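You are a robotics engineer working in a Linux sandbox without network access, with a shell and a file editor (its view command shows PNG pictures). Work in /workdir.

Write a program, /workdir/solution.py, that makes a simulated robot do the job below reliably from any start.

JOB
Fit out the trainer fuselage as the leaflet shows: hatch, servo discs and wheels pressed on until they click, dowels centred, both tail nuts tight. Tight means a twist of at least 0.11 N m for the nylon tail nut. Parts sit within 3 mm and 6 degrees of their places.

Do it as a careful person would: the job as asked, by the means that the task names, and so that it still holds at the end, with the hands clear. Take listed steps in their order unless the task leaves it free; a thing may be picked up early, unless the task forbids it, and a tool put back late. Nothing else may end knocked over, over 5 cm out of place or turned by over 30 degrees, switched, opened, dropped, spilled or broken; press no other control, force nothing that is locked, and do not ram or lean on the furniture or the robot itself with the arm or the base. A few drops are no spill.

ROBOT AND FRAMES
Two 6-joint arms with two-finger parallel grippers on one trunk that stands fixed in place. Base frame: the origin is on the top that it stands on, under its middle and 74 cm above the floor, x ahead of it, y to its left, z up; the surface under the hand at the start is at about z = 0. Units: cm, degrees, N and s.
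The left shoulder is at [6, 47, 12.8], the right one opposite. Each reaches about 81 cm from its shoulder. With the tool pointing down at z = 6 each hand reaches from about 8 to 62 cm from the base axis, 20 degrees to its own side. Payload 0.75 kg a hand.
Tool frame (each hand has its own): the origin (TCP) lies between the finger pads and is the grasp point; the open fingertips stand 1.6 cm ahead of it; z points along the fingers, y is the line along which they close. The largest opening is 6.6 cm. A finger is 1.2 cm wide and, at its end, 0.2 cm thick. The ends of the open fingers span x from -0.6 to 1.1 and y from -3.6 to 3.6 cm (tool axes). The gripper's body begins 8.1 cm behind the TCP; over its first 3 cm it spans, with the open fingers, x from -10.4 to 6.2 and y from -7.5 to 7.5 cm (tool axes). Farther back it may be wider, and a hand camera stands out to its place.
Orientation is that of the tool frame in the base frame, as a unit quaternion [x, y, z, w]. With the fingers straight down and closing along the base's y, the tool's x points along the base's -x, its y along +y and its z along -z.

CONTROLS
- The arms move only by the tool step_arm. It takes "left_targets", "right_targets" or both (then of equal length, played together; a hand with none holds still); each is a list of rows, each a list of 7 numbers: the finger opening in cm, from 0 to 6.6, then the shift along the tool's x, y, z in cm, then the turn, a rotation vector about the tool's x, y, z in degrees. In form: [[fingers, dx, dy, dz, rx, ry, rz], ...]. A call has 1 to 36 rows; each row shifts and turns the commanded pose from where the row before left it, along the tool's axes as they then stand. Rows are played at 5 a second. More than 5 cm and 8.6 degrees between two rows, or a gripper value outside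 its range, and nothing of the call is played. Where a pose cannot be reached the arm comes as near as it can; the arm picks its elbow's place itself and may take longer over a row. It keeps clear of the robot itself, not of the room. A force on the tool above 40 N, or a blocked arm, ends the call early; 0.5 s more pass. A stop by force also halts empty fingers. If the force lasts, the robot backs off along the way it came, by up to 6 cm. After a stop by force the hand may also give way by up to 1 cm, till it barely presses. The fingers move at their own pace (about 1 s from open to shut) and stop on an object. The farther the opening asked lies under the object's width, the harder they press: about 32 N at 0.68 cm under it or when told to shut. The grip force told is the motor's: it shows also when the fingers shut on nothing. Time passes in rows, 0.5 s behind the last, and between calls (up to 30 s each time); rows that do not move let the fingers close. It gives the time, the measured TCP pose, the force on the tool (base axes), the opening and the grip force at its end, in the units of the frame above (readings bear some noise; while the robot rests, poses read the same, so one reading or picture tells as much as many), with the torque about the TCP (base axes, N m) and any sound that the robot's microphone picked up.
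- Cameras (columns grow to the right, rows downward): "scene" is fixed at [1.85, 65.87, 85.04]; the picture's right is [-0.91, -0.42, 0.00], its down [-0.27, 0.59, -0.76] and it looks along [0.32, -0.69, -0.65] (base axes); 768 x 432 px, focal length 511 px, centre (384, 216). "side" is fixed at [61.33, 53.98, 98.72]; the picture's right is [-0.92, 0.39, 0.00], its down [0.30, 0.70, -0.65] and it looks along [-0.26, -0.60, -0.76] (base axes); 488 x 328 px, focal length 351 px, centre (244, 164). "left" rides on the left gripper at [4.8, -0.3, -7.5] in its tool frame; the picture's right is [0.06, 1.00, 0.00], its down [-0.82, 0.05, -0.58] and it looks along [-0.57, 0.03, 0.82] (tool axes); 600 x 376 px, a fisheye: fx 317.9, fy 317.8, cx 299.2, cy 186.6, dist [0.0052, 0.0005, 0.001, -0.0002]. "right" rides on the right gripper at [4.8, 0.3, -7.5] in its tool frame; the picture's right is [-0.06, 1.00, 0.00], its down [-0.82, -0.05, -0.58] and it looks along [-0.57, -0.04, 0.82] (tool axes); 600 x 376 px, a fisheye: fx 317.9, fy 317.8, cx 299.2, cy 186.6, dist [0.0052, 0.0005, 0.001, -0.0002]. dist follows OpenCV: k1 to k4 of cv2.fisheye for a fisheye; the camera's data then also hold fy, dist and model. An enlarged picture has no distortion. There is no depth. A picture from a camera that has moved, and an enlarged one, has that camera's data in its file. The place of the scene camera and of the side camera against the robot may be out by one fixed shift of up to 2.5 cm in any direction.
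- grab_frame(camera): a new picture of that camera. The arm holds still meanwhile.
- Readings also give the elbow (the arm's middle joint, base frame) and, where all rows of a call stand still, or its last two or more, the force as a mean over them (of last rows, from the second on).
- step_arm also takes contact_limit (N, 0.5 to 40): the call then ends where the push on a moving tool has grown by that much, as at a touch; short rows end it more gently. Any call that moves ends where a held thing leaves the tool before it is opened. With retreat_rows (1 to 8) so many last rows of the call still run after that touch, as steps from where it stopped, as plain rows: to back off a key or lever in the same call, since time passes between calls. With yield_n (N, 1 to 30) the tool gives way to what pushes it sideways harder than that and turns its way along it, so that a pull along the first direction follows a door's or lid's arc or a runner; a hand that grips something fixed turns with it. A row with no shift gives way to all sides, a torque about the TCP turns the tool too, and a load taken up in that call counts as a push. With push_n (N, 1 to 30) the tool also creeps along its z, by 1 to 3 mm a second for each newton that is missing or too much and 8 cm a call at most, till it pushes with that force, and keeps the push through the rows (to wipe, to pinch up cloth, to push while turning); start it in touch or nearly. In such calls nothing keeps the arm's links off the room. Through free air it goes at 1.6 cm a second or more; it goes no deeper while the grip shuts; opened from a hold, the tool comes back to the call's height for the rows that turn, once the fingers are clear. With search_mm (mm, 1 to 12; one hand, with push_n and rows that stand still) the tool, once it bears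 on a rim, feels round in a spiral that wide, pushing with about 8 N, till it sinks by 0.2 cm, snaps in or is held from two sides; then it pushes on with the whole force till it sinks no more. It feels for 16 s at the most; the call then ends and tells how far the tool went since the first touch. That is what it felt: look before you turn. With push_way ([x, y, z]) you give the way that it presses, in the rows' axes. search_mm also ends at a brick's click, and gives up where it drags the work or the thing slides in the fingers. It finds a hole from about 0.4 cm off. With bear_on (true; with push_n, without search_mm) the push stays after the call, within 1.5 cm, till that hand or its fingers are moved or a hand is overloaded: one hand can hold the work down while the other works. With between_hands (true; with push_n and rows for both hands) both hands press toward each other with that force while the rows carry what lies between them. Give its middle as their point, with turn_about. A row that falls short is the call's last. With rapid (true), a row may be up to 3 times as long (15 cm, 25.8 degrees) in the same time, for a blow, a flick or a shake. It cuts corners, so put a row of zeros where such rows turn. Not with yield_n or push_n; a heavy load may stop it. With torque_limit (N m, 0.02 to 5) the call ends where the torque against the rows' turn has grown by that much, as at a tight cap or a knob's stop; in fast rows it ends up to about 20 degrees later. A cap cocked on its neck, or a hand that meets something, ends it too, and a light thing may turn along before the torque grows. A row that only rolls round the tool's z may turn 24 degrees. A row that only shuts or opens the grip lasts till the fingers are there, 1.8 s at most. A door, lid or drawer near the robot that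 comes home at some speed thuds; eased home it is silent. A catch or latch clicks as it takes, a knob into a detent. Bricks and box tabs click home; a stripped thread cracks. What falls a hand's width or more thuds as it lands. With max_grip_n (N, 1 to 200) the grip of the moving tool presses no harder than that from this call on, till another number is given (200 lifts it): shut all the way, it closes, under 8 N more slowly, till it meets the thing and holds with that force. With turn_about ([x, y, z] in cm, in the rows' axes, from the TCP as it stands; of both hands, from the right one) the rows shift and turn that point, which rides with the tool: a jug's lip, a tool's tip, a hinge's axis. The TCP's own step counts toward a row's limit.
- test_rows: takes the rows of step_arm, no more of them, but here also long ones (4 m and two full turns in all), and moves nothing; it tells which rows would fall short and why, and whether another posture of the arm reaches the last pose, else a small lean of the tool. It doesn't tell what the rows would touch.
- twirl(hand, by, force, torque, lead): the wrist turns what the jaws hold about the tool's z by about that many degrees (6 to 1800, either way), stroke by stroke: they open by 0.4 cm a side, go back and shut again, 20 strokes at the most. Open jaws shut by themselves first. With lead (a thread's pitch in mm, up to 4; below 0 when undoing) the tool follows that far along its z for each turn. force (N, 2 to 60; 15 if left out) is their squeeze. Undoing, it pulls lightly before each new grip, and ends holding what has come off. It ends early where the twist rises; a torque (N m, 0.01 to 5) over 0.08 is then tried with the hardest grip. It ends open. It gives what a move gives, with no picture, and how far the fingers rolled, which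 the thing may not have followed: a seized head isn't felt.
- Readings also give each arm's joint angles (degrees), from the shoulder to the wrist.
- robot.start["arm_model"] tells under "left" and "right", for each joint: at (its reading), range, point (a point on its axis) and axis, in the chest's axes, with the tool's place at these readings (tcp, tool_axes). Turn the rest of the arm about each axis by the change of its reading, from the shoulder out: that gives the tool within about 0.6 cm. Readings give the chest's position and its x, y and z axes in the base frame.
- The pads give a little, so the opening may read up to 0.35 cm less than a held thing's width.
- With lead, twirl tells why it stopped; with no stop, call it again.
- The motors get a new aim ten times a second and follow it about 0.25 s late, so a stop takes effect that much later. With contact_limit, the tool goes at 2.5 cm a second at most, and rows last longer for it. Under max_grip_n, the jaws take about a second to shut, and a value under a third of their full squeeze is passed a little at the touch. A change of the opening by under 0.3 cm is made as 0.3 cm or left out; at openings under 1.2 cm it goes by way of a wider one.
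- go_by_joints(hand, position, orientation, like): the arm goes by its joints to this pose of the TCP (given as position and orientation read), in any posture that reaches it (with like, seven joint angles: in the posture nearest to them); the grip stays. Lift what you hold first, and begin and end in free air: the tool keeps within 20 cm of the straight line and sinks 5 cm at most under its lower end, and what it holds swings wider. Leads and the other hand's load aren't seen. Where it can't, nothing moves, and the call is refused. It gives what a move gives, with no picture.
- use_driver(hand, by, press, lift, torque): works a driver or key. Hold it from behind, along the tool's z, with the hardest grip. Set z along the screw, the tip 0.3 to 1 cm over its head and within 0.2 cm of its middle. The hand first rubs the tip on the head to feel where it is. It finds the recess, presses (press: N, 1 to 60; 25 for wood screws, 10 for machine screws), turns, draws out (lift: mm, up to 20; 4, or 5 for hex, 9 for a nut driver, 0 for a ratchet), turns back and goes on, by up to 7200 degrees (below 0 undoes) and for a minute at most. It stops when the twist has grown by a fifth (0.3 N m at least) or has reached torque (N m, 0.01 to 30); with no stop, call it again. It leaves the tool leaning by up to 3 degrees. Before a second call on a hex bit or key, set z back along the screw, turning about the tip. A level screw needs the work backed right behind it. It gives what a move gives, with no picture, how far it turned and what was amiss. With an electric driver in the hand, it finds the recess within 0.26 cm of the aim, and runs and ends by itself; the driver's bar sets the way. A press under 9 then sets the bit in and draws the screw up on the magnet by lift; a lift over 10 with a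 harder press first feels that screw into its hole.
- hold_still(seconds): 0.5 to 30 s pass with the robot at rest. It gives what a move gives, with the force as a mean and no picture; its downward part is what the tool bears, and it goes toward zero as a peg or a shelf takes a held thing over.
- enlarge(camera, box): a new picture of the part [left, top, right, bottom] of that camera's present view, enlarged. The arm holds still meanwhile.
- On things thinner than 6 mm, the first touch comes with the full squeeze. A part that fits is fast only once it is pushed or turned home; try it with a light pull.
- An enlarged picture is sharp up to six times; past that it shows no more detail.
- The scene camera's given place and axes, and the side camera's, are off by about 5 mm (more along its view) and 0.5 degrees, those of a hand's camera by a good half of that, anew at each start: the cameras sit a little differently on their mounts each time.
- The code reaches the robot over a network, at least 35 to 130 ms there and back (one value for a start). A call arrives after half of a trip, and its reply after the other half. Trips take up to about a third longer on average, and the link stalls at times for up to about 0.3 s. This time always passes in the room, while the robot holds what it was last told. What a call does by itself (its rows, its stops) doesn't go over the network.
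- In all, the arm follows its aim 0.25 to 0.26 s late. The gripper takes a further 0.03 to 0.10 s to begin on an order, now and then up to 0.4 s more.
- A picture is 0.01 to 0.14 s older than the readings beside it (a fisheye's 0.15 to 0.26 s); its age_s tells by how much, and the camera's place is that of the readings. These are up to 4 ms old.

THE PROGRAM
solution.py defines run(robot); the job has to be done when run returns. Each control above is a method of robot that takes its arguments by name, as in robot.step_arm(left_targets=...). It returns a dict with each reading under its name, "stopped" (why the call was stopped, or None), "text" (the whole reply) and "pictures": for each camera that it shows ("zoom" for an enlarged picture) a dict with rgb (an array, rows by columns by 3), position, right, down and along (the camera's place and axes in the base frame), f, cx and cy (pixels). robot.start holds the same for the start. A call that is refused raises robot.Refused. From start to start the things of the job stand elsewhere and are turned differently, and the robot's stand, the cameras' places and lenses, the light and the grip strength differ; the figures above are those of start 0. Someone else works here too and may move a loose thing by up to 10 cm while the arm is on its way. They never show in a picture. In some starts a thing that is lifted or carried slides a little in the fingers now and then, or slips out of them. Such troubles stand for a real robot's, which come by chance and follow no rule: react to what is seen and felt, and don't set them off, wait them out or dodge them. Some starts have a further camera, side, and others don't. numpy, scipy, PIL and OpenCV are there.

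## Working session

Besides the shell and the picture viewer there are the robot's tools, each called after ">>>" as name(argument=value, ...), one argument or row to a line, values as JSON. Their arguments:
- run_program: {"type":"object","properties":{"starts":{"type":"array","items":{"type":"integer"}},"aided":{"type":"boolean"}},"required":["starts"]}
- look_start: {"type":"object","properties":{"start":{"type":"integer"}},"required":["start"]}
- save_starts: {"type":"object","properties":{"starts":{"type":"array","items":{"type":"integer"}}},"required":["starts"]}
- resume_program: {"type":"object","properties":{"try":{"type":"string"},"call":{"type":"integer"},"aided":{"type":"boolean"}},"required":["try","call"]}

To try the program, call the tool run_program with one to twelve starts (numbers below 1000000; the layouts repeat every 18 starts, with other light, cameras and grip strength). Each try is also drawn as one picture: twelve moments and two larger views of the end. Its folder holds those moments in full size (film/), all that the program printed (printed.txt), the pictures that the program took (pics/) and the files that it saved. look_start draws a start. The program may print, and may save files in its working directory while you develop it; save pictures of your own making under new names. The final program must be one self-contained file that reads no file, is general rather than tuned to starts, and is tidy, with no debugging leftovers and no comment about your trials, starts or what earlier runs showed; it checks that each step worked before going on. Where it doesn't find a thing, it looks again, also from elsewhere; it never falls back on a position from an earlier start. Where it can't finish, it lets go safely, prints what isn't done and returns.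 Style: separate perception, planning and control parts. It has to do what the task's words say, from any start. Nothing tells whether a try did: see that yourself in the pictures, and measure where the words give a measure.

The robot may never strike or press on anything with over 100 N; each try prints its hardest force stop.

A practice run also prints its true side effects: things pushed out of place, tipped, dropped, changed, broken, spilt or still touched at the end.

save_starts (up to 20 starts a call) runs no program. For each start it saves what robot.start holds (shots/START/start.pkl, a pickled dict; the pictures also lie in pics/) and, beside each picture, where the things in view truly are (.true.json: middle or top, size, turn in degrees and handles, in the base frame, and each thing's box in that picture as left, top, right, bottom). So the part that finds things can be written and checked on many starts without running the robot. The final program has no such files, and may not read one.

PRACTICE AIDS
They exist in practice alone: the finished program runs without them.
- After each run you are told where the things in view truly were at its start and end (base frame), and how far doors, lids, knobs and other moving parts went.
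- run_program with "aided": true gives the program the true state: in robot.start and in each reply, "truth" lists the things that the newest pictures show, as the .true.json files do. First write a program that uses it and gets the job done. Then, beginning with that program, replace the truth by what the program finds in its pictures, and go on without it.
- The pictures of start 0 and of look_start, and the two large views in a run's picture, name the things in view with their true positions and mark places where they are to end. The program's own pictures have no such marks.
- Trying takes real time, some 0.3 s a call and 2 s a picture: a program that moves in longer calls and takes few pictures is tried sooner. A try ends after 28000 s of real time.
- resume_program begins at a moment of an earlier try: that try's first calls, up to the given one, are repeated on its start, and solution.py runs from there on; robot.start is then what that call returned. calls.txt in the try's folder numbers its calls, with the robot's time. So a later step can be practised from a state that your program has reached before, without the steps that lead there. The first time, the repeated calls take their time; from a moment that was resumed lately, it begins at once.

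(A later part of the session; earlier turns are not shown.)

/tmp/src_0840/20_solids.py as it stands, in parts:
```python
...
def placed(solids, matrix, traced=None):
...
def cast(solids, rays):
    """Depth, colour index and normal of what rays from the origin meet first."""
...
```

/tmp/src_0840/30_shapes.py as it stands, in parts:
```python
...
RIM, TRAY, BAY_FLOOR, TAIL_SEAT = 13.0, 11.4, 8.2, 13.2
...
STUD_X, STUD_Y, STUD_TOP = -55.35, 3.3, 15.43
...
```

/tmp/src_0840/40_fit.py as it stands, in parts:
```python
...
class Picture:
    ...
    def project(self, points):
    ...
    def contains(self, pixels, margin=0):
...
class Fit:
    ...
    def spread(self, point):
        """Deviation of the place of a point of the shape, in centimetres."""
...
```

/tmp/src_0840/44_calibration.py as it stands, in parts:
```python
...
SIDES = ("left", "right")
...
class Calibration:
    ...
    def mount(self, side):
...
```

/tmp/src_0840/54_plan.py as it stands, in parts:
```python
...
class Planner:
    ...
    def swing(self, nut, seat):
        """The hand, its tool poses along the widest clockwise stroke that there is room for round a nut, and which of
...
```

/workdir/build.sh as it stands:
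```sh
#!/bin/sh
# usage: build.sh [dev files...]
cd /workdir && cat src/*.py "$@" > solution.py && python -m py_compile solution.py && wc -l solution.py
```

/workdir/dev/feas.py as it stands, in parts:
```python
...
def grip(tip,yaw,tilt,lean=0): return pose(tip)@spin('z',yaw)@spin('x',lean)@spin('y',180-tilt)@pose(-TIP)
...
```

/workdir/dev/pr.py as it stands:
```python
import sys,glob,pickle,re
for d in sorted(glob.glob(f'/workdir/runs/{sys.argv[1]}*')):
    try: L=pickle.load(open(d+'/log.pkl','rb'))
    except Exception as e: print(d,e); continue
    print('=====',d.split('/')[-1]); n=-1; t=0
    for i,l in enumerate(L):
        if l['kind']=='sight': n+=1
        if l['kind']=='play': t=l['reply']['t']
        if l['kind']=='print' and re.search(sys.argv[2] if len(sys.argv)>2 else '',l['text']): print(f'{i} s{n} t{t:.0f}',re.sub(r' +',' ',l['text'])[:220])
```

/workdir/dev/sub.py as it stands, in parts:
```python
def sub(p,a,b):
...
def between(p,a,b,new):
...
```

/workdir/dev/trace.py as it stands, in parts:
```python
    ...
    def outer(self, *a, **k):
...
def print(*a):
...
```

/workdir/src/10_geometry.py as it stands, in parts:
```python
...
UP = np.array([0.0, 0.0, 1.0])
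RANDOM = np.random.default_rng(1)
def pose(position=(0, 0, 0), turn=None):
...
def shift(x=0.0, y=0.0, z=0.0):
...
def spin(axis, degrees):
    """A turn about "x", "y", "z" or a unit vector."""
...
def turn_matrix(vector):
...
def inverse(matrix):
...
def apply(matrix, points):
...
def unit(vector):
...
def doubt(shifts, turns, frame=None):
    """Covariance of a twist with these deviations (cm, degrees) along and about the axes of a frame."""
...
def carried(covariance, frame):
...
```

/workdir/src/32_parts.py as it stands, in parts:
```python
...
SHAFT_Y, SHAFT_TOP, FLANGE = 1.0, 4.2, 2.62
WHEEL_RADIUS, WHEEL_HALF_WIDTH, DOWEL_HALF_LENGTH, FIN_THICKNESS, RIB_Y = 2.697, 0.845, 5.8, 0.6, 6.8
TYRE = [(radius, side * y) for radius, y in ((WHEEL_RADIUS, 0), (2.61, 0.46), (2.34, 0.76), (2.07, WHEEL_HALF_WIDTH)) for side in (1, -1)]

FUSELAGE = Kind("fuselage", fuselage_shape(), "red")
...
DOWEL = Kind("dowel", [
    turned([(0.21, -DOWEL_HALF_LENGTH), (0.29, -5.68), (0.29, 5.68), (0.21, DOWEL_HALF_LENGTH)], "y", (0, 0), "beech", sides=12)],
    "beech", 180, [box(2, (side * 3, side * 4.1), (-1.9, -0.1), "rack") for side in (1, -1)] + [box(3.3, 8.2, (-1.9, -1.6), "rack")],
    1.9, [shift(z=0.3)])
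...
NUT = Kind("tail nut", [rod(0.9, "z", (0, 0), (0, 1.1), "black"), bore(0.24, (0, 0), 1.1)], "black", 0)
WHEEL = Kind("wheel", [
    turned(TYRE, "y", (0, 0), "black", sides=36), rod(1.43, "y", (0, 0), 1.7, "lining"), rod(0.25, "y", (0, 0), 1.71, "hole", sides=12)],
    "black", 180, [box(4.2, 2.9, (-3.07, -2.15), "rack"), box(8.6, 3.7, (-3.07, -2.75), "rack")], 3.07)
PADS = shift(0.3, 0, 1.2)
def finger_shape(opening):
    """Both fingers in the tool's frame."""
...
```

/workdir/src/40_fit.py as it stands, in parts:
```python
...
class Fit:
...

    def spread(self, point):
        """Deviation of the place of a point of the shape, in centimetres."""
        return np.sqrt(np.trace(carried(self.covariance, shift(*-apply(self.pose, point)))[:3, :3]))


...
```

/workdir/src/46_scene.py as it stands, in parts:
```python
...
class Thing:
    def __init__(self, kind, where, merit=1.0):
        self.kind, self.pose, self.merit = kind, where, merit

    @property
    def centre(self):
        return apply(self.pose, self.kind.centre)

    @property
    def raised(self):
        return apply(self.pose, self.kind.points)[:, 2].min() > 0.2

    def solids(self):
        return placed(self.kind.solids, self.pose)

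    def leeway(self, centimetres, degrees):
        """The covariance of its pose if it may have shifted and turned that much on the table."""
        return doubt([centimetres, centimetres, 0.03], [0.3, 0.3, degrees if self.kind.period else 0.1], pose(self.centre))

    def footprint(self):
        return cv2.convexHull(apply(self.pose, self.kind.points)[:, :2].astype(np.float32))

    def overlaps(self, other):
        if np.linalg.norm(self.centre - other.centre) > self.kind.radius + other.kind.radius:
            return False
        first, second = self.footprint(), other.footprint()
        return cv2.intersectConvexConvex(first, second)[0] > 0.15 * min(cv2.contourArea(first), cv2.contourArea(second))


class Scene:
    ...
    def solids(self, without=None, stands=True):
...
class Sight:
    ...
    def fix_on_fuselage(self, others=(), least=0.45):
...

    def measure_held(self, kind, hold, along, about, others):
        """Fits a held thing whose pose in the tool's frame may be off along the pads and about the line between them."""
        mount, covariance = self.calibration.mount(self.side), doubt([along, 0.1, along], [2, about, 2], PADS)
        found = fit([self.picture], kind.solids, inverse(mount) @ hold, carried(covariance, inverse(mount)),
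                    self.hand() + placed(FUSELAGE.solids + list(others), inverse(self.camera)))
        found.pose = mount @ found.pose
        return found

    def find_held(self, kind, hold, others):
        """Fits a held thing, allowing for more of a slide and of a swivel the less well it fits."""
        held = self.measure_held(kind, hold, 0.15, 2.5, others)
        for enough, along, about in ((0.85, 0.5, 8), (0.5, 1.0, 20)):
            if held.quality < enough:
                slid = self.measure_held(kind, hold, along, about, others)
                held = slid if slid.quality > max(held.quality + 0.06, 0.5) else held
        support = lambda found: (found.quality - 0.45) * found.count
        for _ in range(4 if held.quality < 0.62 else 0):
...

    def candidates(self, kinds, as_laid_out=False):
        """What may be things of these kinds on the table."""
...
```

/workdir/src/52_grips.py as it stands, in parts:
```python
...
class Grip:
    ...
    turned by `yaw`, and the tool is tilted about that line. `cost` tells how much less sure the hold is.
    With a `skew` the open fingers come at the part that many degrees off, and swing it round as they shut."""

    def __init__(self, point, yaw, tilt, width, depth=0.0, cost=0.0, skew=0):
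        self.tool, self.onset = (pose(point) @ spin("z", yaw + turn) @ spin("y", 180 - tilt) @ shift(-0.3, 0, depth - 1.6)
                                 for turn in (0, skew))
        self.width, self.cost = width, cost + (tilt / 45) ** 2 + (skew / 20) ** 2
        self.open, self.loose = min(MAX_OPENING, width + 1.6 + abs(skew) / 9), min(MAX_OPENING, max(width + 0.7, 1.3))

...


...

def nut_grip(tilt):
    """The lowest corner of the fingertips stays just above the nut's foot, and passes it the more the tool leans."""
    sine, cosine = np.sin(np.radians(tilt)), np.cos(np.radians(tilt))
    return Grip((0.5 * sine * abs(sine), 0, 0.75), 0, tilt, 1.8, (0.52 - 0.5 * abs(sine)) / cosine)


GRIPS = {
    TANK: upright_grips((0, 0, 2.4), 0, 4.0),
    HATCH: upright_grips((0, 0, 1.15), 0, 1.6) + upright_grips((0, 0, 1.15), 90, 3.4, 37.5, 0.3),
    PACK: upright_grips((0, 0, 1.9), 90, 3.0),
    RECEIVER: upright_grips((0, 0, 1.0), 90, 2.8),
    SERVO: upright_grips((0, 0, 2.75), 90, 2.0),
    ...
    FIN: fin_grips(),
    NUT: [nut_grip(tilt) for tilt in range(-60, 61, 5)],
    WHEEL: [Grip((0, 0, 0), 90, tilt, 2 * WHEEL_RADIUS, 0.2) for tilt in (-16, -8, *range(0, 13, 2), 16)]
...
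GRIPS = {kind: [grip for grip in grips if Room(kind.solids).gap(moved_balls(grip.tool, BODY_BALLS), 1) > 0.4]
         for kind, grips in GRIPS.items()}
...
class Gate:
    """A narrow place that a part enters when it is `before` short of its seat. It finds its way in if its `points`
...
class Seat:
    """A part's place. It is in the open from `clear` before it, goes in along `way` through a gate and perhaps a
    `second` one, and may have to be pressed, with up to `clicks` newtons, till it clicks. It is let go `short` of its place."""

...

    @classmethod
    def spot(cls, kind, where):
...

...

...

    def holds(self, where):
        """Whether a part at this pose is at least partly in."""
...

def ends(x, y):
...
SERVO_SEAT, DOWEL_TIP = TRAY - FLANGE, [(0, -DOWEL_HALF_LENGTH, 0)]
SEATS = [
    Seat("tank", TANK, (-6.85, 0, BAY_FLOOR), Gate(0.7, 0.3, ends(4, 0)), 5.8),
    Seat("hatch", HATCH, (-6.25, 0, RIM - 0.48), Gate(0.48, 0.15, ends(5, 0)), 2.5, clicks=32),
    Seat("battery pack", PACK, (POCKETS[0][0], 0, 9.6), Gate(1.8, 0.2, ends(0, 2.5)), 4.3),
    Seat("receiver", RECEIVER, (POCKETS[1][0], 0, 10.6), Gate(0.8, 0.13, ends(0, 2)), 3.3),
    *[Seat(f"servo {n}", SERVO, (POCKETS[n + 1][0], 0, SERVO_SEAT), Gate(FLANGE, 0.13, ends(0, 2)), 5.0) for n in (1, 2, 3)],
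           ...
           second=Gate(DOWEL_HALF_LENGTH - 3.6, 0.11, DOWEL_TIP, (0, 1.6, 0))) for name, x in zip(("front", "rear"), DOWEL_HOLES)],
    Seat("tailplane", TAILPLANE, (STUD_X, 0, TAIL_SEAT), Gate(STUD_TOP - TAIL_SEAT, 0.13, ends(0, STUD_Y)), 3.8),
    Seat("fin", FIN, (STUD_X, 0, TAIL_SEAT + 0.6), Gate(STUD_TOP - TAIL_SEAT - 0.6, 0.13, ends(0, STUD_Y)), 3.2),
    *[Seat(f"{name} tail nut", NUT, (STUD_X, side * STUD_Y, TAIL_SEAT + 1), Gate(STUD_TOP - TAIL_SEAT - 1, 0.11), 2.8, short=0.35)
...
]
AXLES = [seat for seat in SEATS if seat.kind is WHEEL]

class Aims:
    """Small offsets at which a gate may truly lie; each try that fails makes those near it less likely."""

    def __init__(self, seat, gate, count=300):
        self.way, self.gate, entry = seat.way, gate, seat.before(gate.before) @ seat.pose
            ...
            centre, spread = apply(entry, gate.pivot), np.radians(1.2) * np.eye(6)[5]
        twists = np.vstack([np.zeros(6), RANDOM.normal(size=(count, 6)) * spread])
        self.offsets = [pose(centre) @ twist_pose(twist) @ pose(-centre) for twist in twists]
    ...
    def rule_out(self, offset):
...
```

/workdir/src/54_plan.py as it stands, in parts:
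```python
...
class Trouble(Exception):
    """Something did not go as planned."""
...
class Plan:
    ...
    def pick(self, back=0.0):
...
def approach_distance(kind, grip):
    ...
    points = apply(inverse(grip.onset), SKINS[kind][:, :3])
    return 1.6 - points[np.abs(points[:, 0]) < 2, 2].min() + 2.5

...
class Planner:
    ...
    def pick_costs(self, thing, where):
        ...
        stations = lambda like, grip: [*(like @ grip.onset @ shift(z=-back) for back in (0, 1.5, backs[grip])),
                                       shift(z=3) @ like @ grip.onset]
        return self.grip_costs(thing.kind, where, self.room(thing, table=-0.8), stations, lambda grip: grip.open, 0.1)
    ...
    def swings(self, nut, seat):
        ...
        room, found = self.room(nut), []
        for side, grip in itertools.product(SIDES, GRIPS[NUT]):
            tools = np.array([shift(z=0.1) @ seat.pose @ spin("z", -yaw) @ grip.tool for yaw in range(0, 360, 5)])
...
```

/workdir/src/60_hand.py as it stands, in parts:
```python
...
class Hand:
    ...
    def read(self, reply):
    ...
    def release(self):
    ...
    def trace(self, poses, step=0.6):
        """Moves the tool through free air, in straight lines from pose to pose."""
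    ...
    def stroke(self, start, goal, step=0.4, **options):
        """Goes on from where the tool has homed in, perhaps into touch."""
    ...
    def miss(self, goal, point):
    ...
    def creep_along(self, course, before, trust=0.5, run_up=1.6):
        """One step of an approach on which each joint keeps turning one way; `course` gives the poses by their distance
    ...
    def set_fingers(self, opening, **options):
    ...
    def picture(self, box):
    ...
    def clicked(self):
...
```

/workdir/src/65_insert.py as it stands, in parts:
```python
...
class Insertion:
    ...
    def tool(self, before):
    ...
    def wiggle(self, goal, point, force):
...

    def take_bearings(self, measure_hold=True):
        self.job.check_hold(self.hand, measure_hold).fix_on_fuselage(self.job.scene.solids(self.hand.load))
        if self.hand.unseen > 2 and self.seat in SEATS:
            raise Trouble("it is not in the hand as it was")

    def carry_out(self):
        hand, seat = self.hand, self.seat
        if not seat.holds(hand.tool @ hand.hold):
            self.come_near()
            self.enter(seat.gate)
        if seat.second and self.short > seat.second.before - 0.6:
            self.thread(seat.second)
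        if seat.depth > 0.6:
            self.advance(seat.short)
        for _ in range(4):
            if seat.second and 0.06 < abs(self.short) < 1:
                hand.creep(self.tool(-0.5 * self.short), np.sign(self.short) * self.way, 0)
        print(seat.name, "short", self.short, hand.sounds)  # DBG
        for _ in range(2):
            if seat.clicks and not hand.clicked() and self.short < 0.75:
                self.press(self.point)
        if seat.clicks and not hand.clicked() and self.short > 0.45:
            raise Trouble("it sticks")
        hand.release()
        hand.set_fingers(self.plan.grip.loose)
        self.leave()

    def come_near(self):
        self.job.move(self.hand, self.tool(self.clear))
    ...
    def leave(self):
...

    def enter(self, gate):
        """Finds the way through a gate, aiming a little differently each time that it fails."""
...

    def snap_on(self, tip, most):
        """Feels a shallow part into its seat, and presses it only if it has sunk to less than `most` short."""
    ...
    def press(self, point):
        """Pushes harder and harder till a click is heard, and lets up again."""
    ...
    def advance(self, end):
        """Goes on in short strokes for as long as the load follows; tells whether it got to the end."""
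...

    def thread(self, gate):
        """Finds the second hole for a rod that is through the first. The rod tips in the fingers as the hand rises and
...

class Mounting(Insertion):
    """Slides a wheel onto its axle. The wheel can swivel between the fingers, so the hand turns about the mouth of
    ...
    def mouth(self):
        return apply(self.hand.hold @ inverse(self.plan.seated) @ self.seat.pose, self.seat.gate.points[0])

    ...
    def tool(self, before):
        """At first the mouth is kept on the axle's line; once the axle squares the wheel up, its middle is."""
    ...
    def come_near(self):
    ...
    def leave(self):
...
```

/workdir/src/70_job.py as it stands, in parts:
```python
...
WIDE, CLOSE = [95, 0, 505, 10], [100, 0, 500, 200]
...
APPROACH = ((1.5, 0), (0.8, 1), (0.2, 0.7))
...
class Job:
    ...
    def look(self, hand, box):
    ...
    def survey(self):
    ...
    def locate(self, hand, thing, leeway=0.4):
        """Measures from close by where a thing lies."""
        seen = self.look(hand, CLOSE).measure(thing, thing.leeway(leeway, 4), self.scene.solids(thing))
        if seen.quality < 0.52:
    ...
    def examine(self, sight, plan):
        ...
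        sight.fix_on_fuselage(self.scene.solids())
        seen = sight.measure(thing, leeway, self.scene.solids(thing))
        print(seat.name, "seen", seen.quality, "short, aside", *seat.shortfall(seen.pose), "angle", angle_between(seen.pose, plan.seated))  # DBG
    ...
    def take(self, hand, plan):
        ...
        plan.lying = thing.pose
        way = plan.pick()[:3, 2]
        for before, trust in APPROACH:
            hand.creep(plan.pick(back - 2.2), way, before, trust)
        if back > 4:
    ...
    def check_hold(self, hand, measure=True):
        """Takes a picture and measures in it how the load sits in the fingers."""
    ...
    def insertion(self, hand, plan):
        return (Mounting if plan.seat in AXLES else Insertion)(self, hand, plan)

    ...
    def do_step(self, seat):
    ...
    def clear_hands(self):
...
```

```bash
cd /workdir && cat dev/sub.py && python - <<'E'
exec(open('/workdir/dev/sub.py').read())
# ---- fit support and restarts
sub(40,'''    def spread(self, point):
        """Deviation of the place of a point of the shape, in centimetres."""
        return np.sqrt(np.trace(carried(self.covariance, shift(*-apply(self.pose, point)))[:3, :3]))
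''','''    @property
    def support(self):
        return (self.quality - 0.45) * self.count

    def improved(self, measure, variants):
        """Measures again from variants of the best pose so far, for as long as that explains more of the picture."""
        best = self
        for _ in range(4):
            rival = max(map(measure, variants(best.pose)), key=lambda found: found.support)
            if rival.support < max(best.support, 0) + 5:
                break
            best = rival
        return best
''')
between(46,'''        support = lambda found''','''    def candidates''','''        if held.quality > 0.62:
            return held
        return held.improved(lambda guess: self.measure_held(kind, guess, 0.1, 1, others),
                             lambda now: [PADS @ spin("y", pitch) @ inverse(PADS) @ now for pitch in (-8, -6, -4, -2, 2, 4, 6, 8)])

    def hues(self, points):
        """Redness and yellowness at points on a dowel that lies across the fuselage, and which of them show."""
        view, fingers = inverse(self.camera), placed(finger_shape(self.opening), inverse(self.calibration.mount(self.side)))
        pixels = self.picture.project(apply(view, points + np.array([[(x, 0, 0)] for x in (-0.07, 0, 0.07)])))
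        shown = cast(fingers + placed(FUSELAGE.solids, view), apply(view, points))[0] > 0.985
        return -np.diff(np.log(self.picture.read(pixels, 0.8).mean(0) + 15)), shown & self.picture.contains(pixels[1], 1)

    def dowel_tip(self, where):
        """Where the far end is of a dowel that is thought to have this pose. An outline is apt to take the hole behind
        the end for the end itself, so its height is found by following the wood's own colour up to where it stops."""
        tip, rises = apply(where, DOWEL_TIP), np.linspace(-2, 2, 161)
        hues, shown = self.hues(apply(where, np.outer(np.linspace(-5, 3, 60), (0, 1, 0))))
        wood = hues[shown & (np.abs(hues[:, 0] - 0.4) < 0.2)][:12]
        if len(wood) < 4:
            return tip
        hues, shown = self.hues(tip + np.outer(rises + 0.21, UP))
        likeness = np.cumsum(shown * np.clip(0.1 - np.linalg.norm((hues - np.median(wood, axis=0)) * [1, 0.6], axis=1), -0.04, 0.04))
        return tip + rises[likeness.argmax()] * UP * (likeness.max() > 0.1)

''')
sub(46,'''    def measure_held(self''','''    def pin_down(self, thing, covariance, others):
        """Measures a thing closely. Little but its ends tells how far along a dowel lies, so other places are tried too."""
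        measure = lambda where: self.measure(Thing(thing.kind, where), covariance, others)
        if thing.kind is not DOWEL:
            return measure(thing.pose)
        return measure(thing.pose).improved(measure, lambda now: [now @ shift(y=slide) for slide in (-1.5, -0.7, 0.7, 1.5)])

    def measure_held(self''')
sub(70,'''seen = self.look(hand, CLOSE).measure(thing,''','''seen = self.look(hand, CLOSE).pin_down(thing,''')
sub(70,'''        seen = sight.measure(thing, leeway, self.scene.solids(thing))''','''        seen = sight.pin_down(thing, leeway, self.scene.solids(thing))''')
E
grep -n "\.spread(" src/*.py; grep -n "DOWEL_TIP\|second\|pivot" src/*.py
```

```text
def sub(p,a,b):
    p='/workdir/src/'+[f for f in __import__('os').listdir('/workdir/src') if f.startswith(str(p))][0]
    s=open(p).read(); assert s.count(a)==1,(p,s.count(a),a); open(p,'w').write(s.replace(a,b))
def between(p,a,b,new):
    p='/workdir/src/'+[f for f in __import__('os').listdir('/workdir/src') if f.startswith(str(p))][0]
    s=open(p).read(); i=s.index(a); j=s.index(b,i) if b else len(s); open(p,'w').write(s[:i]+new+s[j:])
src/46_scene.py:95:        prior = self.calibration.spread(effect) + noise
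src/46_scene.py:113:        prior = carried(covariance, view) + self.calibration.spread(self.calibration.scene_effect(self.side, self.joints))
src/10_geometry.py:64:def angle_between(first, second):
src/10_geometry.py:65:    return np.degrees(np.linalg.norm(turn_vector(inverse(first) @ second)))
src/10_geometry.py:80:def blend(first, second, share):
src/10_geometry.py:81:    turn = first[:3, :3] @ turn_matrix(share * turn_vector(inverse(first) @ second))
src/10_geometry.py:82:    return pose(first[:3, 3] + share * (second[:3, 3] - first[:3, 3]), turn)
src/15_arm.py:50:    def sweep(first, second):
src/15_arm.py:52:        return np.linalg.norm((second - first) * [0.85, 0.85, 0.7, 0.35, 0.35, 0.2])
src/46_scene.py:36:        first, second = self.footprint(), other.footprint()
src/46_scene.py:37:        return cv2.intersectConvexConvex(first, second)[0] > 0.15 * min(cv2.contourArea(first), cv2.contourArea(second))
src/46_scene.py:156:        tip, rises = apply(where, DOWEL_TIP), np.linspace(-2, 2, 161)
src/52_grips.py:81:    come within `capture` of their places; with a `pivot` it can only be swung about that."""
src/52_grips.py:83:    def __init__(self, before, capture, points=((0, 0, 0),), pivot=None):
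src/52_grips.py:84:        self.before, self.capture, self.points, self.pivot = before, capture, np.array(points, float), pivot
src/52_grips.py:89:    `second` one, and may have to be pressed, with up to `clicks` newtons, till it clicks. It is let go `short` of its place."""
src/52_grips.py:91:    def __init__(self, name, kind, position, gate, clear, way=-UP, clicks=0, short=0.0, second=None):
src/52_grips.py:93:        self.gate, self.second, self.depth, self.clear, self.clicks, self.short = gate, second, gate.before, clear, clicks, short
src/52_grips.py:120:SERVO_SEAT, DOWEL_TIP = TRAY - FLANGE, [(0, -DOWEL_HALF_LENGTH, 0)]
src/52_grips.py:129:    *[Seat(f"{name} dowel", DOWEL, (x, 0, DOWEL_HEIGHT), Gate(DOWEL_HALF_LENGTH + 4, 0.11, DOWEL_TIP), 11.5, (0, -1, 0),
src/52_grips.py:130:           second=Gate(DOWEL_HALF_LENGTH - 3.6, 0.11, DOWEL_TIP, (0, 1.6, 0))) for name, x in zip(("front", "rear"), DOWEL_HOLES)],
src/52_grips.py:148:        if gate.pivot is None:
src/52_grips.py:151:            centre, spread = apply(entry, gate.pivot), np.radians(1.2) * np.eye(6)[5]
src/65_insert.py:38:        if seat.second and self.short > seat.second.before - 0.6:
src/65_insert.py:39:            self.thread(seat.second)
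src/65_insert.py:43:            if seat.second and 0.06 < abs(self.short) < 1:
src/65_insert.py:146:        """Finds the second hole for a rod that is through the first. The rod tips in the fingers as the hand rises and
src/65_insert.py:168:        raise Trouble("it does not find the second hole")
src/70_job.py:101:        if seat.second:
src/70_job.py:107:        if seen.quality < (0.38 if seat.second else 0.45):
src/70_job.py:186:                return aside < 0.3 and abs(short - seat.short) < (0.2 if seat.second else 0.3)
```

```bash
cd /workdir && python dev/pr.py 031 '^thread 0' | grep thread | awk '{print $6,$7,$8,$9}' | tr '\n' ';'; python - <<'E'
exec(open('/workdir/dev/sub.py').read())
sub(10,'''def angle_between(''','''def swing(pivot, start, end):
    """The small turn about a pivot that brings one point into line with another."""
    return pose(pivot, turn_matrix(np.cross(unit(start - pivot), unit(end - pivot)))) @ pose(-pivot)


def angle_between(''')
sub(52,'''    come within `capture` of their places; with a `pivot` it can only be swung about that."""

    def __init__(self, before, capture, points=((0, 0, 0),), pivot=None):
        self.before, self.capture, self.points, self.pivot = before, capture, np.array(points, float), pivot
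''','''    come within `capture` of their places."""

    def __init__(self, before, capture, points=((0, 0, 0),)):
        self.before, self.capture, self.points = before, capture, np.array(points, float)
''')
between(52,'''    """A part's place. It is in the open''','''    @classmethod''','''    """A part's place. It is in the open from `clear` before it, goes in along `way` through a gate, and may have to be
    pressed, with up to `clicks` newtons, till it clicks. It is let go `short` of its place, give or take `play`."""

    def __init__(self, name, kind, position, gate, clear, way=-UP, clicks=0, short=0.0, play=0.3):
        self.name, self.kind, self.pose, self.way = name, kind, pose(position), np.array(way, float)
        self.gate, self.depth, self.clear, self.clicks, self.short, self.play = gate, gate.before, clear, clicks, short, play

''')
sub(52,'''SERVO_SEAT, DOWEL_TIP = TRAY - FLANGE, [(0, -DOWEL_HALF_LENGTH, 0)]''','''SERVO_SEAT = TRAY - FLANGE''')
sub(52,'''0.11, DOWEL_TIP), 11.5, (0, -1, 0),
           second=Gate(DOWEL_HALF_LENGTH - 3.6, 0.11, DOWEL_TIP, (0, 1.6, 0))) for name''','''0.11, [DOWEL_TIP]), 11.5, (0, -1, 0), play=0.14)
      for name''')
sub(52,'''ends(0, STUD_Y)), 3.8),''','''ends(0, STUD_Y)), 3.8, play=0.4),''')
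sub(52,'''ends(0, STUD_Y)), 3.2),''','''ends(0, STUD_Y)), 3.2, play=0.5),''')
sub(52,'''AXLES = [seat for seat in SEATS if seat.kind is WHEEL]''','''HOLES, AXLES = ([seat for seat in SEATS if seat.kind is kind] for kind in (DOWEL, WHEEL))''')
between(52,'''    def __init__(self, seat, gate, count=300)''','''        twists =''','''    def __init__(self, seat, count=300):
        self.way, self.gate = seat.way, seat.gate
        self.points = apply(seat.before(seat.depth) @ seat.pose, seat.gate.points)
        centre, spread = self.points.mean(0), np.r_[0.11 * (1 - np.abs(seat.way)), np.radians(0.9) * seat.way * (len(self.points) > 1)]
''')
sub(32,'''TYRE = [''','''DOWEL_TIP = (0, -DOWEL_HALF_LENGTH, 0)
TYRE = [''')
# nut grips for cramped places
sub(52,'''    With a `skew` the open fingers come at the part that many degrees off, and swing it round as they shut."""

    def __init__(self, point, yaw, tilt, width, depth=0.0, cost=0.0, skew=0):''','''    With a `skew` the open fingers come at the part that many degrees off, and swing it round as they shut.
    The hand needs room for its fingertips to stop `headroom` clear of the part."""

    def __init__(self, point, yaw, tilt, width, depth=0.0, cost=0.0, skew=0, headroom=2.5):''')
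sub(52,'''        self.width, self.cost = width, cost + (tilt / 45) ** 2 + (skew / 20) ** 2''','''        self.width, self.headroom, self.cost = width, headroom, cost + (tilt / 45) ** 2 + (skew / 20) ** 2 + 3 * (2.5 - headroom)''')
sub(52,'''def nut_grip(tilt):''','''def nut_grip(tilt, headroom=2.5):''')
sub(52,'''(0.52 - 0.5 * abs(sine)) / cosine)''','''(0.52 - 0.5 * abs(sine)) / cosine, headroom=headroom)''')
sub(52,'''[nut_grip(tilt) for tilt in range(-60, 61, 5)],''','''[nut_grip(tilt, headroom) for headroom in (2.5, 1.1) for tilt in range(-60, 61, 5)],''')
sub(54,'''2].min() + 2.5''','''2].min() + grip.headroom''')
sub(54,'''                                       shift(z=3) @ like @ grip.onset]''','''                                       shift(z=1.6 * grip.headroom - 1) @ like @ grip.onset]''')
sub(54,'''itertools.product(SIDES, GRIPS[NUT]):''','''itertools.product(SIDES, map(nut_grip, range(-60, 61, 5))):''')
sub(70,'''        way = plan.pick()[:3, 2]
        for before, trust in APPROACH:
            hand.creep(plan.pick(back - 2.2), way, before, trust)''','''        way = plan.pick()[:3, 2]
        for before, trust in APPROACH:
            hand.creep(plan.pick(max(back - 2.2, 0.7)), way, before, trust)''')
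sub(70,"        if seat.second:\n","        if seat in HOLES:\n")
sub(70,"(0.38 if seat.second else 0.45)","(0.38 if seat in HOLES else 0.45)")
sub(70,"(0.2 if seat.second else 0.3)","seat.play")
sub(70,"(Mounting if plan.seat in AXLES else Insertion)","(Mounting if plan.seat in AXLES else Threading if plan.seat in HOLES else Insertion)")
between(65,'''    def take_bearings(self, measure_hold=True):
        self.job''','''    def come_near''','''    def take_bearings(self, measure_hold=True):
        sight = self.job.check_hold(self.hand, measure_hold)
        sight.fix_on_fuselage(self.job.scene.solids(self.hand.load))
        if self.hand.unseen > 2 and self.seat in SEATS:
            raise Trouble("it is not in the hand as it was")
        return sight

    def carry_out(self):
        if not self.seat.holds(self.hand.tool @ self.hand.hold):
            self.come_near()
            self.enter()
        self.drive_home()
        self.hand.release()
        self.hand.set_fingers(self.plan.grip.loose)
        self.leave()

    def drive_home(self):
        hand, seat = self.hand, self.seat
        if seat.depth > 0.6:
            self.advance(seat.short)
        print(seat.name, "short", self.short, hand.sounds)  # DBG
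        for _ in range(2):
            if seat.clicks and not hand.clicked() and self.short < 0.75:
                self.press(self.point)
        if seat.clicks and not hand.clicked() and self.short > 0.45:
            raise Trouble("it sticks")

''')
between(65,'''    def enter(self, gate)''','''    def snap_on''','''    def misses(self):
        """How far the part's leading points are from where they meet the gate."""
        return self.hand.miss(self.tool(self.seat.depth), self.tips)

    def creep(self, before, trust=0.5):
        """A step of the approach to the gate."""
        self.hand.creep_along(lambda back: self.tool(self.seat.depth + back), before, trust, self.clear - self.seat.depth)

    def enter(self):
        """Finds the way through the gate, aiming a little differently each time that it fails."""
        hand, seat, aims = self.hand, self.seat, Aims(self.seat)
        for attempt in range(8):
            self.offset = aims.best()
            for _ in range(3):
                for before, trust in ((1.6, 0), (1.1, 1), (0.65, 0.7)):
                    self.creep(before, trust)
                self.take_bearings()
                self.creep(0.25)
                if np.linalg.norm(np.cross(self.misses().mean(0), self.way)) < 0.8 * seat.gate.capture:
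                    break
            self.offset = globals().get("MISAIM", lambda s, a: np.eye(4))(seat, attempt) @ self.offset  # DBG
            self.creep(-0.15)
            tried = hand.tool @ hand.hold @ inverse(seat.before(seat.depth) @ self.plan.seated)
            print(seat.name, "try", attempt, "miss", self.misses().mean(0))  # DBG
            if self.slide_in() if seat.depth > 0.6 else not seat.clicks or self.snap_on(self.tips.mean(0), 0.4 + 0.04 * attempt):
                return
            aims.rule_out(tried)
        raise Trouble("it does not go in")

    def slide_in(self):
        """Pushes on gently, with a wiggle if need be; tells whether the part itself, not just the hand, has gone in."""
        self.creep(-0.55)
        for last in (False, True):
            if min(self.misses() @ self.way) > 0.3:
                self.take_bearings()
            if min(self.misses() @ self.way) > 0.3:
                return True
            if not last:
                self.wiggle(self.tool(self.short), self.tips.mean(0), 5)
                self.creep(-0.7)
                print("wiggled", self.misses().mean(0))  # DBG
        return False

''')
sub(65,'''    @property
    def short(self):''','''    @property
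    def tips(self):
        return apply(self.hand.hold @ inverse(self.plan.seated) @ self.seat.pose, self.seat.gate.points)

    @property
    def short(self):''')
between(65,'''    def thread(self, gate)''','''class Mounting''','''
class Threading(Insertion):
    """Pushes a dowel through the holes in both walls. It tips easily between the fingers, so its far end is watched."""
    FAR_WALL = DOWEL_HALF_LENGTH - 3.6

    def take_bearings(self):
        hand, outside = self.hand, self.short > self.seat.depth
        sight = super().take_bearings(outside)
        if outside:
            seen = sight.dowel_tip(hand.tool @ hand.hold @ inverse(self.plan.seated) @ self.seat.pose)
            print("tip", seen - apply(hand.tool, self.tips[0]))  # DBG
            hand.hold = swing(PADS[:3, 3], self.tips[0], apply(inverse(hand.tool), seen)) @ hand.hold

    def slide_in(self):
        return super().slide_in() and self.advance(self.seat.depth - 1.5)

    def line_up(self, before):
        """Swings the aim about the near hole by as much as a picture shows the tip to be off the line to the far one."""
        hand, due, near_hole = self.hand, self.seat.before(before) @ self.seat.pose, apply(self.seat.pose, (0, 3.8, 0))
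        was, others, sight = hand.tool, self.job.scene.solids(hand.load), self.job.look(hand, CLOSE)
        sight.fix_on_fuselage(others + placed(DOWEL.solids, due))
        seen = sight.measure(Thing(DOWEL, due), doubt(0.03, [1.5, 0.01, 1.5], pose(near_hole)), others)
        off = np.clip(sight.dowel_tip(seen.pose) - apply(due, DOWEL_TIP), -0.5, 0.5)
        print("thread", before, self.short, "off", off)  # DBG
        self.offset = swing(near_hole, apply(due, DOWEL_TIP) + 0.8 * off, apply(due, DOWEL_TIP)) @ hand.tool @ inverse(was) @ self.offset

    def thread(self):
        """Pecks at the far wall till the tip goes through."""
        hand, wall = self.hand, self.FAR_WALL
        if not self.advance(wall + 1.1):
            raise Trouble("it sticks in the near hole")
        for attempt in range(12):
            self.line_up(wall if attempt else self.short)
            hand.stroke(hand.tool, self.tool(wall + 1.2))
            hand.stroke(self.tool(wall + 1.2), self.tool(wall - 0.65), 0.3)
            if self.short < wall - 0.2 and self.advance(wall - 1.1):
                return
        raise Trouble("it does not find the far hole")

    def drive_home(self):
        if self.short > self.FAR_WALL - 0.6:
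            self.thread()
        self.advance(0)
        for _ in range(4):
            if 0.06 < abs(self.short) < 1:
                self.hand.creep(self.tool(-0.5 * self.short), np.sign(self.short) * self.way, 0)
        print(self.seat.name, "short", self.short)  # DBG


''')
sub(65,'''        return apply(self.hand.hold @ inverse(self.plan.seated) @ self.seat.pose, self.seat.gate.points[0])''','''        return self.tips[0]''')
sub(65,'''    def take_bearings(self, measure_hold=True):
        super().take_bearings(measure_hold)
        if angle''','''    def take_bearings(self):
        super().take_bearings()
        if angle''')
E
grep -n "swing\b" src/*.py
```

```text
[ 0.05 -0.47 -0.05];[-0.01 -0.62 -0.05] ;[-0.02 -0.36 -0.16] ;[ 0.03 -0.64 -0.04];[-0.05 -0.26 -0.03] ;[ 0.05 -0.28 -0.18];[-0.01 -0.67 0. ];[ 0.05 -0.63 -0.02];[ 0.05 -0.74 0.02];[-0.03 -0.67 -0.02] ;[-0.04 -0.61 0.07] ;[ 0.05 -0.15 0.03];[-0.04 -0.04 -0.02] ;[-0.02 -0.61 -0.07] ;[ 0.1 -0.26 -0.14];[ 0.02 -0.72 -0.09];[-0.1 -0.28 -0.05] ;[-0.02 -0.64 -0.06] ;[ 0.06 -0.28 -0.13];[-0.06 -0.47 -0.09] ;[ 0.11 -0.59 0.02];[ 0. -0.68 0.07];[-0.09 -0.56 0.03] ;[-0.05 -0.68 -0.02] ;[ 0. -0.64 -0.06];[-0.03 -0.66 0.15] ;src/10_geometry.py:64:def swing(pivot, start, end):
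src/52_grips.py:12:    With a `skew` the open fingers come at the part that many degrees off, and swing it round as they shut.
src/54_plan.py:163:        """How the right hand's shut fingertips can swing one end of the tailplane a step round on its stand, to where there
src/54_plan.py:220:            for swing, tilt, share in itertools.product((0, -45, 45, -90, 90), range(-10, 51, 10), (1, 0.8)):
src/54_plan.py:221:                turn = spin("z", np.degrees(np.arctan2(outward[1], outward[0])) + swing) @ spin("y", 180 - tilt)
src/54_plan.py:225:                    options.append(((tilt / 30) ** 2 + abs(swing) / 90 + 4 * (1 - share) + 5 / slack, side, tool))
src/65_insert.py:167:            hand.hold = swing(PADS[:3, 3], self.tips[0], apply(inverse(hand.tool), seen)) @ hand.hold
src/65_insert.py:180:        self.offset = swing(near_hole, apply(due, DOWEL_TIP) + 0.8 * off, apply(due, DOWEL_TIP)) @ hand.tool @ inverse(was) @ self.offset
src/70_job.py:211:        print("swing", len(tools), entry, tools[0][:3, 2], tools[-1][:3, 2])  # DBG
```

```bash
cd /workdir && python - <<'E'
exec(open('/workdir/dev/sub.py').read())
sub(65,"if self.short < wall - 0.2 and","if self.short < wall - 0.33 and")
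sub(54,"for swing, tilt, share in","for yaw, tilt, share in")
sub(54,"outward[0])) + swing)","outward[0])) + yaw)")
sub(54,"abs(swing) / 90","abs(yaw) / 90")
E
cat > dev/x5.py <<'E'
TIME_LIMIT = 900
_line_up = Threading.line_up
def _lu(self, before):
    _line_up(self, before)
    if before != self.FAR_WALL and self.seat is SEATS[11]:
        a = RANDOM.uniform(0, 6.28); tip = apply(self.seat.before(self.FAR_WALL) @ self.seat.pose, DOWEL_TIP)
        self.offset = swing(apply(self.seat.pose, (0, 3.8, 0)), tip, tip + 0.45 * np.array([np.cos(a), 0, np.sin(a)])) @ self.offset
        print("misaim", np.cos(a), np.sin(a))
Threading.line_up = _lu
def experiment(robot):
    job = Job(robot); job.survey()
    for i in (10, 11):
        try: job.do_step(SEATS[i]); print(SEATS[i].name, "done at", job.hands["left"].reply["t"], job.hands["right"].reply["t"])
        except Trouble as e: print(SEATS[i].name, "FAILED", e); break
    job.clear_hands()
E
./build.sh dev/trace.py dev/x5.py
```

```text
2539 solution.py
```

>>> run_program(
  starts=[19,24,25,27,20],
)

```text
start 19: the program ran to its end; ended at 186 s after 110 calls; force stops 0; side effects: none; picture: runs/033_start19/film.png
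truly, at the start (base frame, cm): fuel tank middle [25.5, 26.7, 1.9], turned -122.0 degrees; receiver pack middle [18.5, -21.0, 1.4], turned -85.0 degrees; radio receiver middle [25.7, -14.0, 0.9], turned -60.0 degrees; tray servo middle [17.4, -25.6, 2.1], turned -89.0 degrees; tray servo middle [17.3, -31.3, 2.1], turned -109.0 degrees; tray servo middle [32.3, -46.6, 2.1], turned -75.0 degrees; wing dowel middle [26.5, -3.6, 1.9], turned -77.0 degrees; wing dowel middle [27.2, -6.8, 1.9], turned -77.0 degrees; tailplane middle [24.1, -63.4, 2.1], turned -84.0 degrees; tail fin middle [57.0, 17.5, 5.6], turned -86.0 degrees; tank hatch middle [22.3, 12.1, 1.1], turned -99.0 degrees; servo disc middle [23.7, -25.6, 0.5], turned -88.0 degrees; servo disc middle [28.6, -30.9, 0.5], turned -103.0 degrees; servo disc middle [28.3, -36.7, 0.5], turned -122.0 degrees; nylon tail nut middle [20.4, -42.1, 0.6], turned -71.0 degrees; nylon tail nut middle [18.0, -53.1, 0.6], turned -68.0 degrees
truly, at the end (base frame, cm): fuel tank middle [25.5, 26.7, 1.9], turned -122.0 degrees; receiver pack middle [18.5, -21.0, 1.4], turned -85.0 degrees; radio receiver middle [25.7, -14.0, 0.9], turned -60.0 degrees; tray servo middle [17.4, -25.6, 2.1], turned -89.0 degrees; tray servo middle [17.3, -31.3, 2.1], turned -109.0 degrees; tray servo middle [32.3, -46.6, 2.1], turned -75.0 degrees; wing dowel middle [39.1, -30.1, 12.0], turned -90.0 degrees; wing dowel middle [39.2, -5.9, 12.0], turned -90.0 degrees; tailplane middle [24.1, -63.4, 2.1], turned -84.0 degrees; tail fin middle [57.0, 17.5, 5.6], turned -86.0 degrees; tank hatch middle [22.3, 12.1, 1.1], turned -99.0 degrees; servo disc middle [23.7, -25.6, 0.5], turned -88.0 degrees; servo disc middle [28.6, -30.9, 0.5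], turned -103.0 degrees; servo disc middle [28.3, -36.7, 0.5], turned -122.0 degrees; nylon tail nut middle [20.4, -42.1, 0.6], turned -71.0 degrees; nylon tail nut middle [18.0, -53.1, 0.6], turned -68.0 degrees
front dowel done at 42.3 135.8
rear dowel done at 42.3 182.1
real 386 cpu 65

start 24: the program ran to its end; ended at 206 s after 116 calls; force stops 0; side effects: none; picture: runs/033_start24/film.png
truly, at the start (base frame, cm): fuel tank middle [32.0, 37.6, 1.9], turned -78.0 degrees; receiver pack middle [17.4, -8.9, 1.4], turned -101.0 degrees; radio receiver middle [27.6, -7.3, 0.9], turned -89.0 degrees; tray servo middle [17.9, -14.4, 2.1], turned -104.0 degrees; tray servo middle [21.2, -22.6, 2.1], turned -60.0 degrees; tray servo middle [32.6, -36.6, 2.1], turned -114.0 degrees; wing dowel middle [24.4, 3.7, 1.9], turned -111.0 degrees; wing dowel middle [23.3, 0.7, 1.9], turned -111.0 degrees; tailplane middle [33.8, -53.5, 2.1], turned -96.0 degrees; tail fin middle [53.6, 25.9, 5.6], turned -53.0 degrees; tank hatch middle [20.4, 15.3, 1.1], turned -107.0 degrees; servo disc middle [27.0, -14.3, 0.5], turned -83.0 degrees; servo disc middle [28.9, -22.4, 0.5], turned -95.0 degrees; servo disc middle [28.3, -27.5, 0.5], turned -74.0 degrees; nylon tail nut middle [21.8, -32.2, 0.6], turned -119.0 degrees; nylon tail nut middle [25.7, -42.2, 0.6], turned -99.0 degrees
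truly, at the end (base frame, cm): fuel tank middle [32.0, 37.6, 1.9], turned -78.0 degrees; receiver pack middle [17.4, -8.9, 1.4], turned -101.0 degrees; radio receiver middle [27.6, -7.3, 0.9], turned -89.0 degrees; tray servo middle [17.9, -14.4, 2.1], turned -104.0 degrees; tray servo middle [21.2, -22.6, 2.1], turned -60.0 degrees; tray servo middle [32.6, -36.6, 2.1], turned -114.0 degrees; wing dowel middle [39.1, 4.1, 12.0], turned -90.0 degrees; wing dowel middle [39.2, -20.1, 12.0], turned -90.0 degrees; tailplane middle [33.8, -53.5, 2.1], turned -96.0 degrees; tail fin middle [53.6, 25.9, 5.6], turned -53.0 degrees; tank hatch middle [20.4, 15.3, 1.1], turned -107.0 degrees; servo disc middle [27.0, -14.3, 0.5], turned -83.0 degrees; servo disc middle [28.9, -22.4, 0.5], turned -95.0 degrees; servo disc middle [28.3, -27.5, 0.5], turned -74.0 degrees; nylon tail nut middle [21.8, -32.2, 0.6], turned -119.0 degrees; nylon tail nut middle [25.7, -42.2, 0.6], turned -99.0 degrees
front dowel done at 145.6 95.9
rear dowel done at 151.7 200.9
real 494 cpu 70

start 25: the program ran to its end; ended at 180 s after 108 calls; force stops 0; side effects: none; picture: runs/033_start25/film.png
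truly, at the start (base frame, cm): fuel tank middle [32.1, 28.3, 1.9], turned -109.0 degrees; receiver pack middle [20.7, -13.3, 1.4], turned -118.0 degrees; radio receiver middle [28.6, -15.2, 0.9], turned -88.0 degrees; tray servo middle [18.6, -22.6, 2.1], turned -99.0 degrees; tray servo middle [17.9, -27.0, 2.1], turned -90.0 degrees; tray servo middle [27.6, -39.4, 2.1], turned -87.0 degrees; wing dowel middle [25.6, -2.3, 1.9], turned -99.0 degrees; wing dowel middle [25.1, -5.5, 1.9], turned -99.0 degrees; tailplane middle [41.1, -54.2, 2.1], turned -111.0 degrees; tail fin middle [51.9, 17.9, 5.6], turned -76.0 degrees; tank hatch middle [26.4, 8.6, 1.1], turned -104.0 degrees; servo disc middle [30.4, -22.0, 0.5], turned -95.0 degrees; servo disc middle [24.7, -26.0, 0.5], turned -99.0 degrees; servo disc middle [23.3, -33.7, 0.5], turned -85.0 degrees; nylon tail nut middle [16.2, -32.6, 0.6], turned -115.0 degrees; nylon tail nut middle [22.0, -44.0, 0.6], turned -122.0 degrees
truly, at the end (base frame, cm): fuel tank middle [32.1, 28.3, 1.9], turned -109.0 degrees; receiver pack middle [20.7, -13.3, 1.4], turned -118.0 degrees; radio receiver middle [28.6, -15.2, 0.9], turned -88.0 degrees; tray servo middle [18.6, -22.6, 2.1], turned -99.0 degrees; tray servo middle [17.9, -27.0, 2.1], turned -90.0 degrees; tray servo middle [27.6, -39.4, 2.1], turned -87.0 degrees; wing dowel middle [39.0, -25.1, 12.0], turned -90.0 degrees; wing dowel middle [39.0, -0.9, 12.0], turned -90.0 degrees; tailplane middle [41.1, -54.2, 2.1], turned -111.0 degrees; tail fin middle [51.9, 17.9, 5.6], turned -76.0 degrees; tank hatch middle [26.4, 8.6, 1.1], turned -104.0 degrees; servo disc middle [30.4, -22.0, 0.5], turned -95.0 degrees; servo disc middle [24.7, -26.0, 0.5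], turned -99.0 degrees; servo disc middle [23.3, -33.7, 0.5], turned -85.0 degrees; nylon tail nut middle [16.2, -32.6, 0.6], turned -115.0 degrees; nylon tail nut middle [22.0, -44.0, 0.6], turned -122.0 degrees
front dowel done at 41.4 133.2
rear dowel done at 41.4 176.4
real 449 cpu 72

start 27: the program ran to its end; ended at 184 s after 106 calls; force stops 0; side effects: none; picture: runs/033_start27/film.png
truly, at the start (base frame, cm): fuel tank middle [33.4, 32.6, 1.9], turned -105.0 degrees; receiver pack middle [23.1, -16.3, 1.4], turned -91.0 degrees; radio receiver middle [33.6, -11.6, 0.9], turned -92.0 degrees; tray servo middle [23.4, -22.0, 2.1], turned -56.0 degrees; tray servo middle [22.9, -27.6, 2.1], turned -76.0 degrees; tray servo middle [35.9, -38.6, 2.1], turned -112.0 degrees; wing dowel middle [30.5, -1.1, 1.9], turned -58.0 degrees; wing dowel middle [32.2, -3.8, 1.9], turned -58.0 degrees; tailplane middle [48.4, -57.5, 2.1], turned -90.0 degrees; tail fin middle [59.8, 30.1, 5.6], turned -111.0 degrees; tank hatch middle [16.4, 3.2, 1.1], turned -73.0 degrees; servo disc middle [31.0, -17.1, 0.5], turned -75.0 degrees; servo disc middle [32.7, -23.3, 0.5], turned -116.0 degrees; servo disc middle [35.3, -28.8, 0.5], turned -85.0 degrees; nylon tail nut middle [16.9, -36.3, 0.6], turned -66.0 degrees; nylon tail nut middle [32.9, -47.7, 0.6], turned -57.0 degrees
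truly, at the end (base frame, cm): fuel tank middle [33.4, 32.6, 1.9], turned -105.0 degrees; receiver pack middle [23.1, -16.3, 1.4], turned -91.0 degrees; radio receiver middle [33.6, -11.6, 0.9], turned -92.0 degrees; tray servo middle [23.4, -22.0, 2.1], turned -56.0 degrees; tray servo middle [22.9, -27.6, 2.1], turned -76.0 degrees; tray servo middle [35.9, -38.6, 2.1], turned -112.0 degrees; wing dowel middle [44.1, -0.9, 12.0], turned -90.0 degrees; wing dowel middle [44.0, -25.1, 12.0], turned -90.0 degrees; tailplane middle [48.4, -57.5, 2.1], turned -90.0 degrees; tail fin middle [59.8, 30.1, 5.6], turned -111.0 degrees; tank hatch middle [16.4, 3.2, 1.1], turned -73.0 degrees; servo disc middle [31.0, -17.1, 0.5], turned -75.0 degrees; servo disc middle [32.7, -23.3, 0.5], turned -116.0 degrees; servo disc middle [35.3, -28.8, 0.5], turned -85.0 degrees; nylon tail nut middle [16.9, -36.3, 0.6], turned -66.0 degrees; nylon tail nut middle [32.9, -47.7, 0.6], turned -57.0 degrees
front dowel done at 43.9 130.4
rear dowel done at 43.9 180.4
real 462 cpu 71

start 20: the program ran to its end; ended at 206 s after 116 calls; force stops 0; side effects: none; picture: runs/033_start20/film.png
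truly, at the start (base frame, cm): fuel tank middle [33.4, 33.2, 1.9], turned -94.0 degrees; receiver pack middle [21.8, -8.0, 1.4], turned -72.0 degrees; radio receiver middle [29.2, -11.6, 0.9], turned -88.0 degrees; tray servo middle [21.1, -15.1, 2.1], turned -91.0 degrees; tray servo middle [26.7, -32.4, 2.1], turned -85.0 degrees; tray servo middle [21.8, -19.6, 2.1], turned -68.0 degrees; wing dowel middle [24.8, 5.2, 1.9], turned -111.0 degrees; wing dowel middle [23.6, 2.2, 1.9], turned -111.0 degrees; tailplane middle [33.6, -52.2, 2.1], turned -93.0 degrees; tail fin middle [49.5, 24.4, 5.6], turned -80.0 degrees; tank hatch middle [19.3, 16.2, 1.1], turned -106.0 degrees; servo disc middle [30.0, -16.5, 0.5], turned -72.0 degrees; servo disc middle [29.3, -20.9, 0.5], turned -91.0 degrees; servo disc middle [33.7, -31.0, 0.5], turned -97.0 degrees; nylon tail nut middle [15.6, -21.7, 0.6], turned -109.0 degrees; nylon tail nut middle [12.3, -26.0, 0.6], turned -55.0 degrees
truly, at the end (base frame, cm): fuel tank middle [33.4, 33.2, 1.9], turned -94.0 degrees; receiver pack middle [21.8, -8.0, 1.4], turned -72.0 degrees; radio receiver middle [29.2, -11.6, 0.9], turned -88.0 degrees; tray servo middle [21.1, -15.1, 2.1], turned -91.0 degrees; tray servo middle [26.7, -32.4, 2.1], turned -85.0 degrees; tray servo middle [21.8, -19.6, 2.1], turned -68.0 degrees; wing dowel middle [39.1, 4.1, 12.0], turned -90.0 degrees; wing dowel middle [39.1, -20.1, 12.0], turned -90.0 degrees; tailplane middle [33.6, -52.2, 2.1], turned -93.0 degrees; tail fin middle [49.5, 24.4, 5.6], turned -80.0 degrees; tank hatch middle [19.3, 16.2, 1.1], turned -106.0 degrees; servo disc middle [30.0, -16.5, 0.5], turned -72.0 degrees; servo disc middle [29.3, -20.9, 0.5], turned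 -91.0 degrees; servo disc middle [33.7, -31.0, 0.5], turned -97.0 degrees; nylon tail nut middle [15.6, -21.7, 0.6], turned -109.0 degrees; nylon tail nut middle [12.3, -26.0, 0.6], turned -55.0 degrees
front dowel done at 136.1 93.9
rear dowel done at 142.5 200.4
real 489 cpu 71
```

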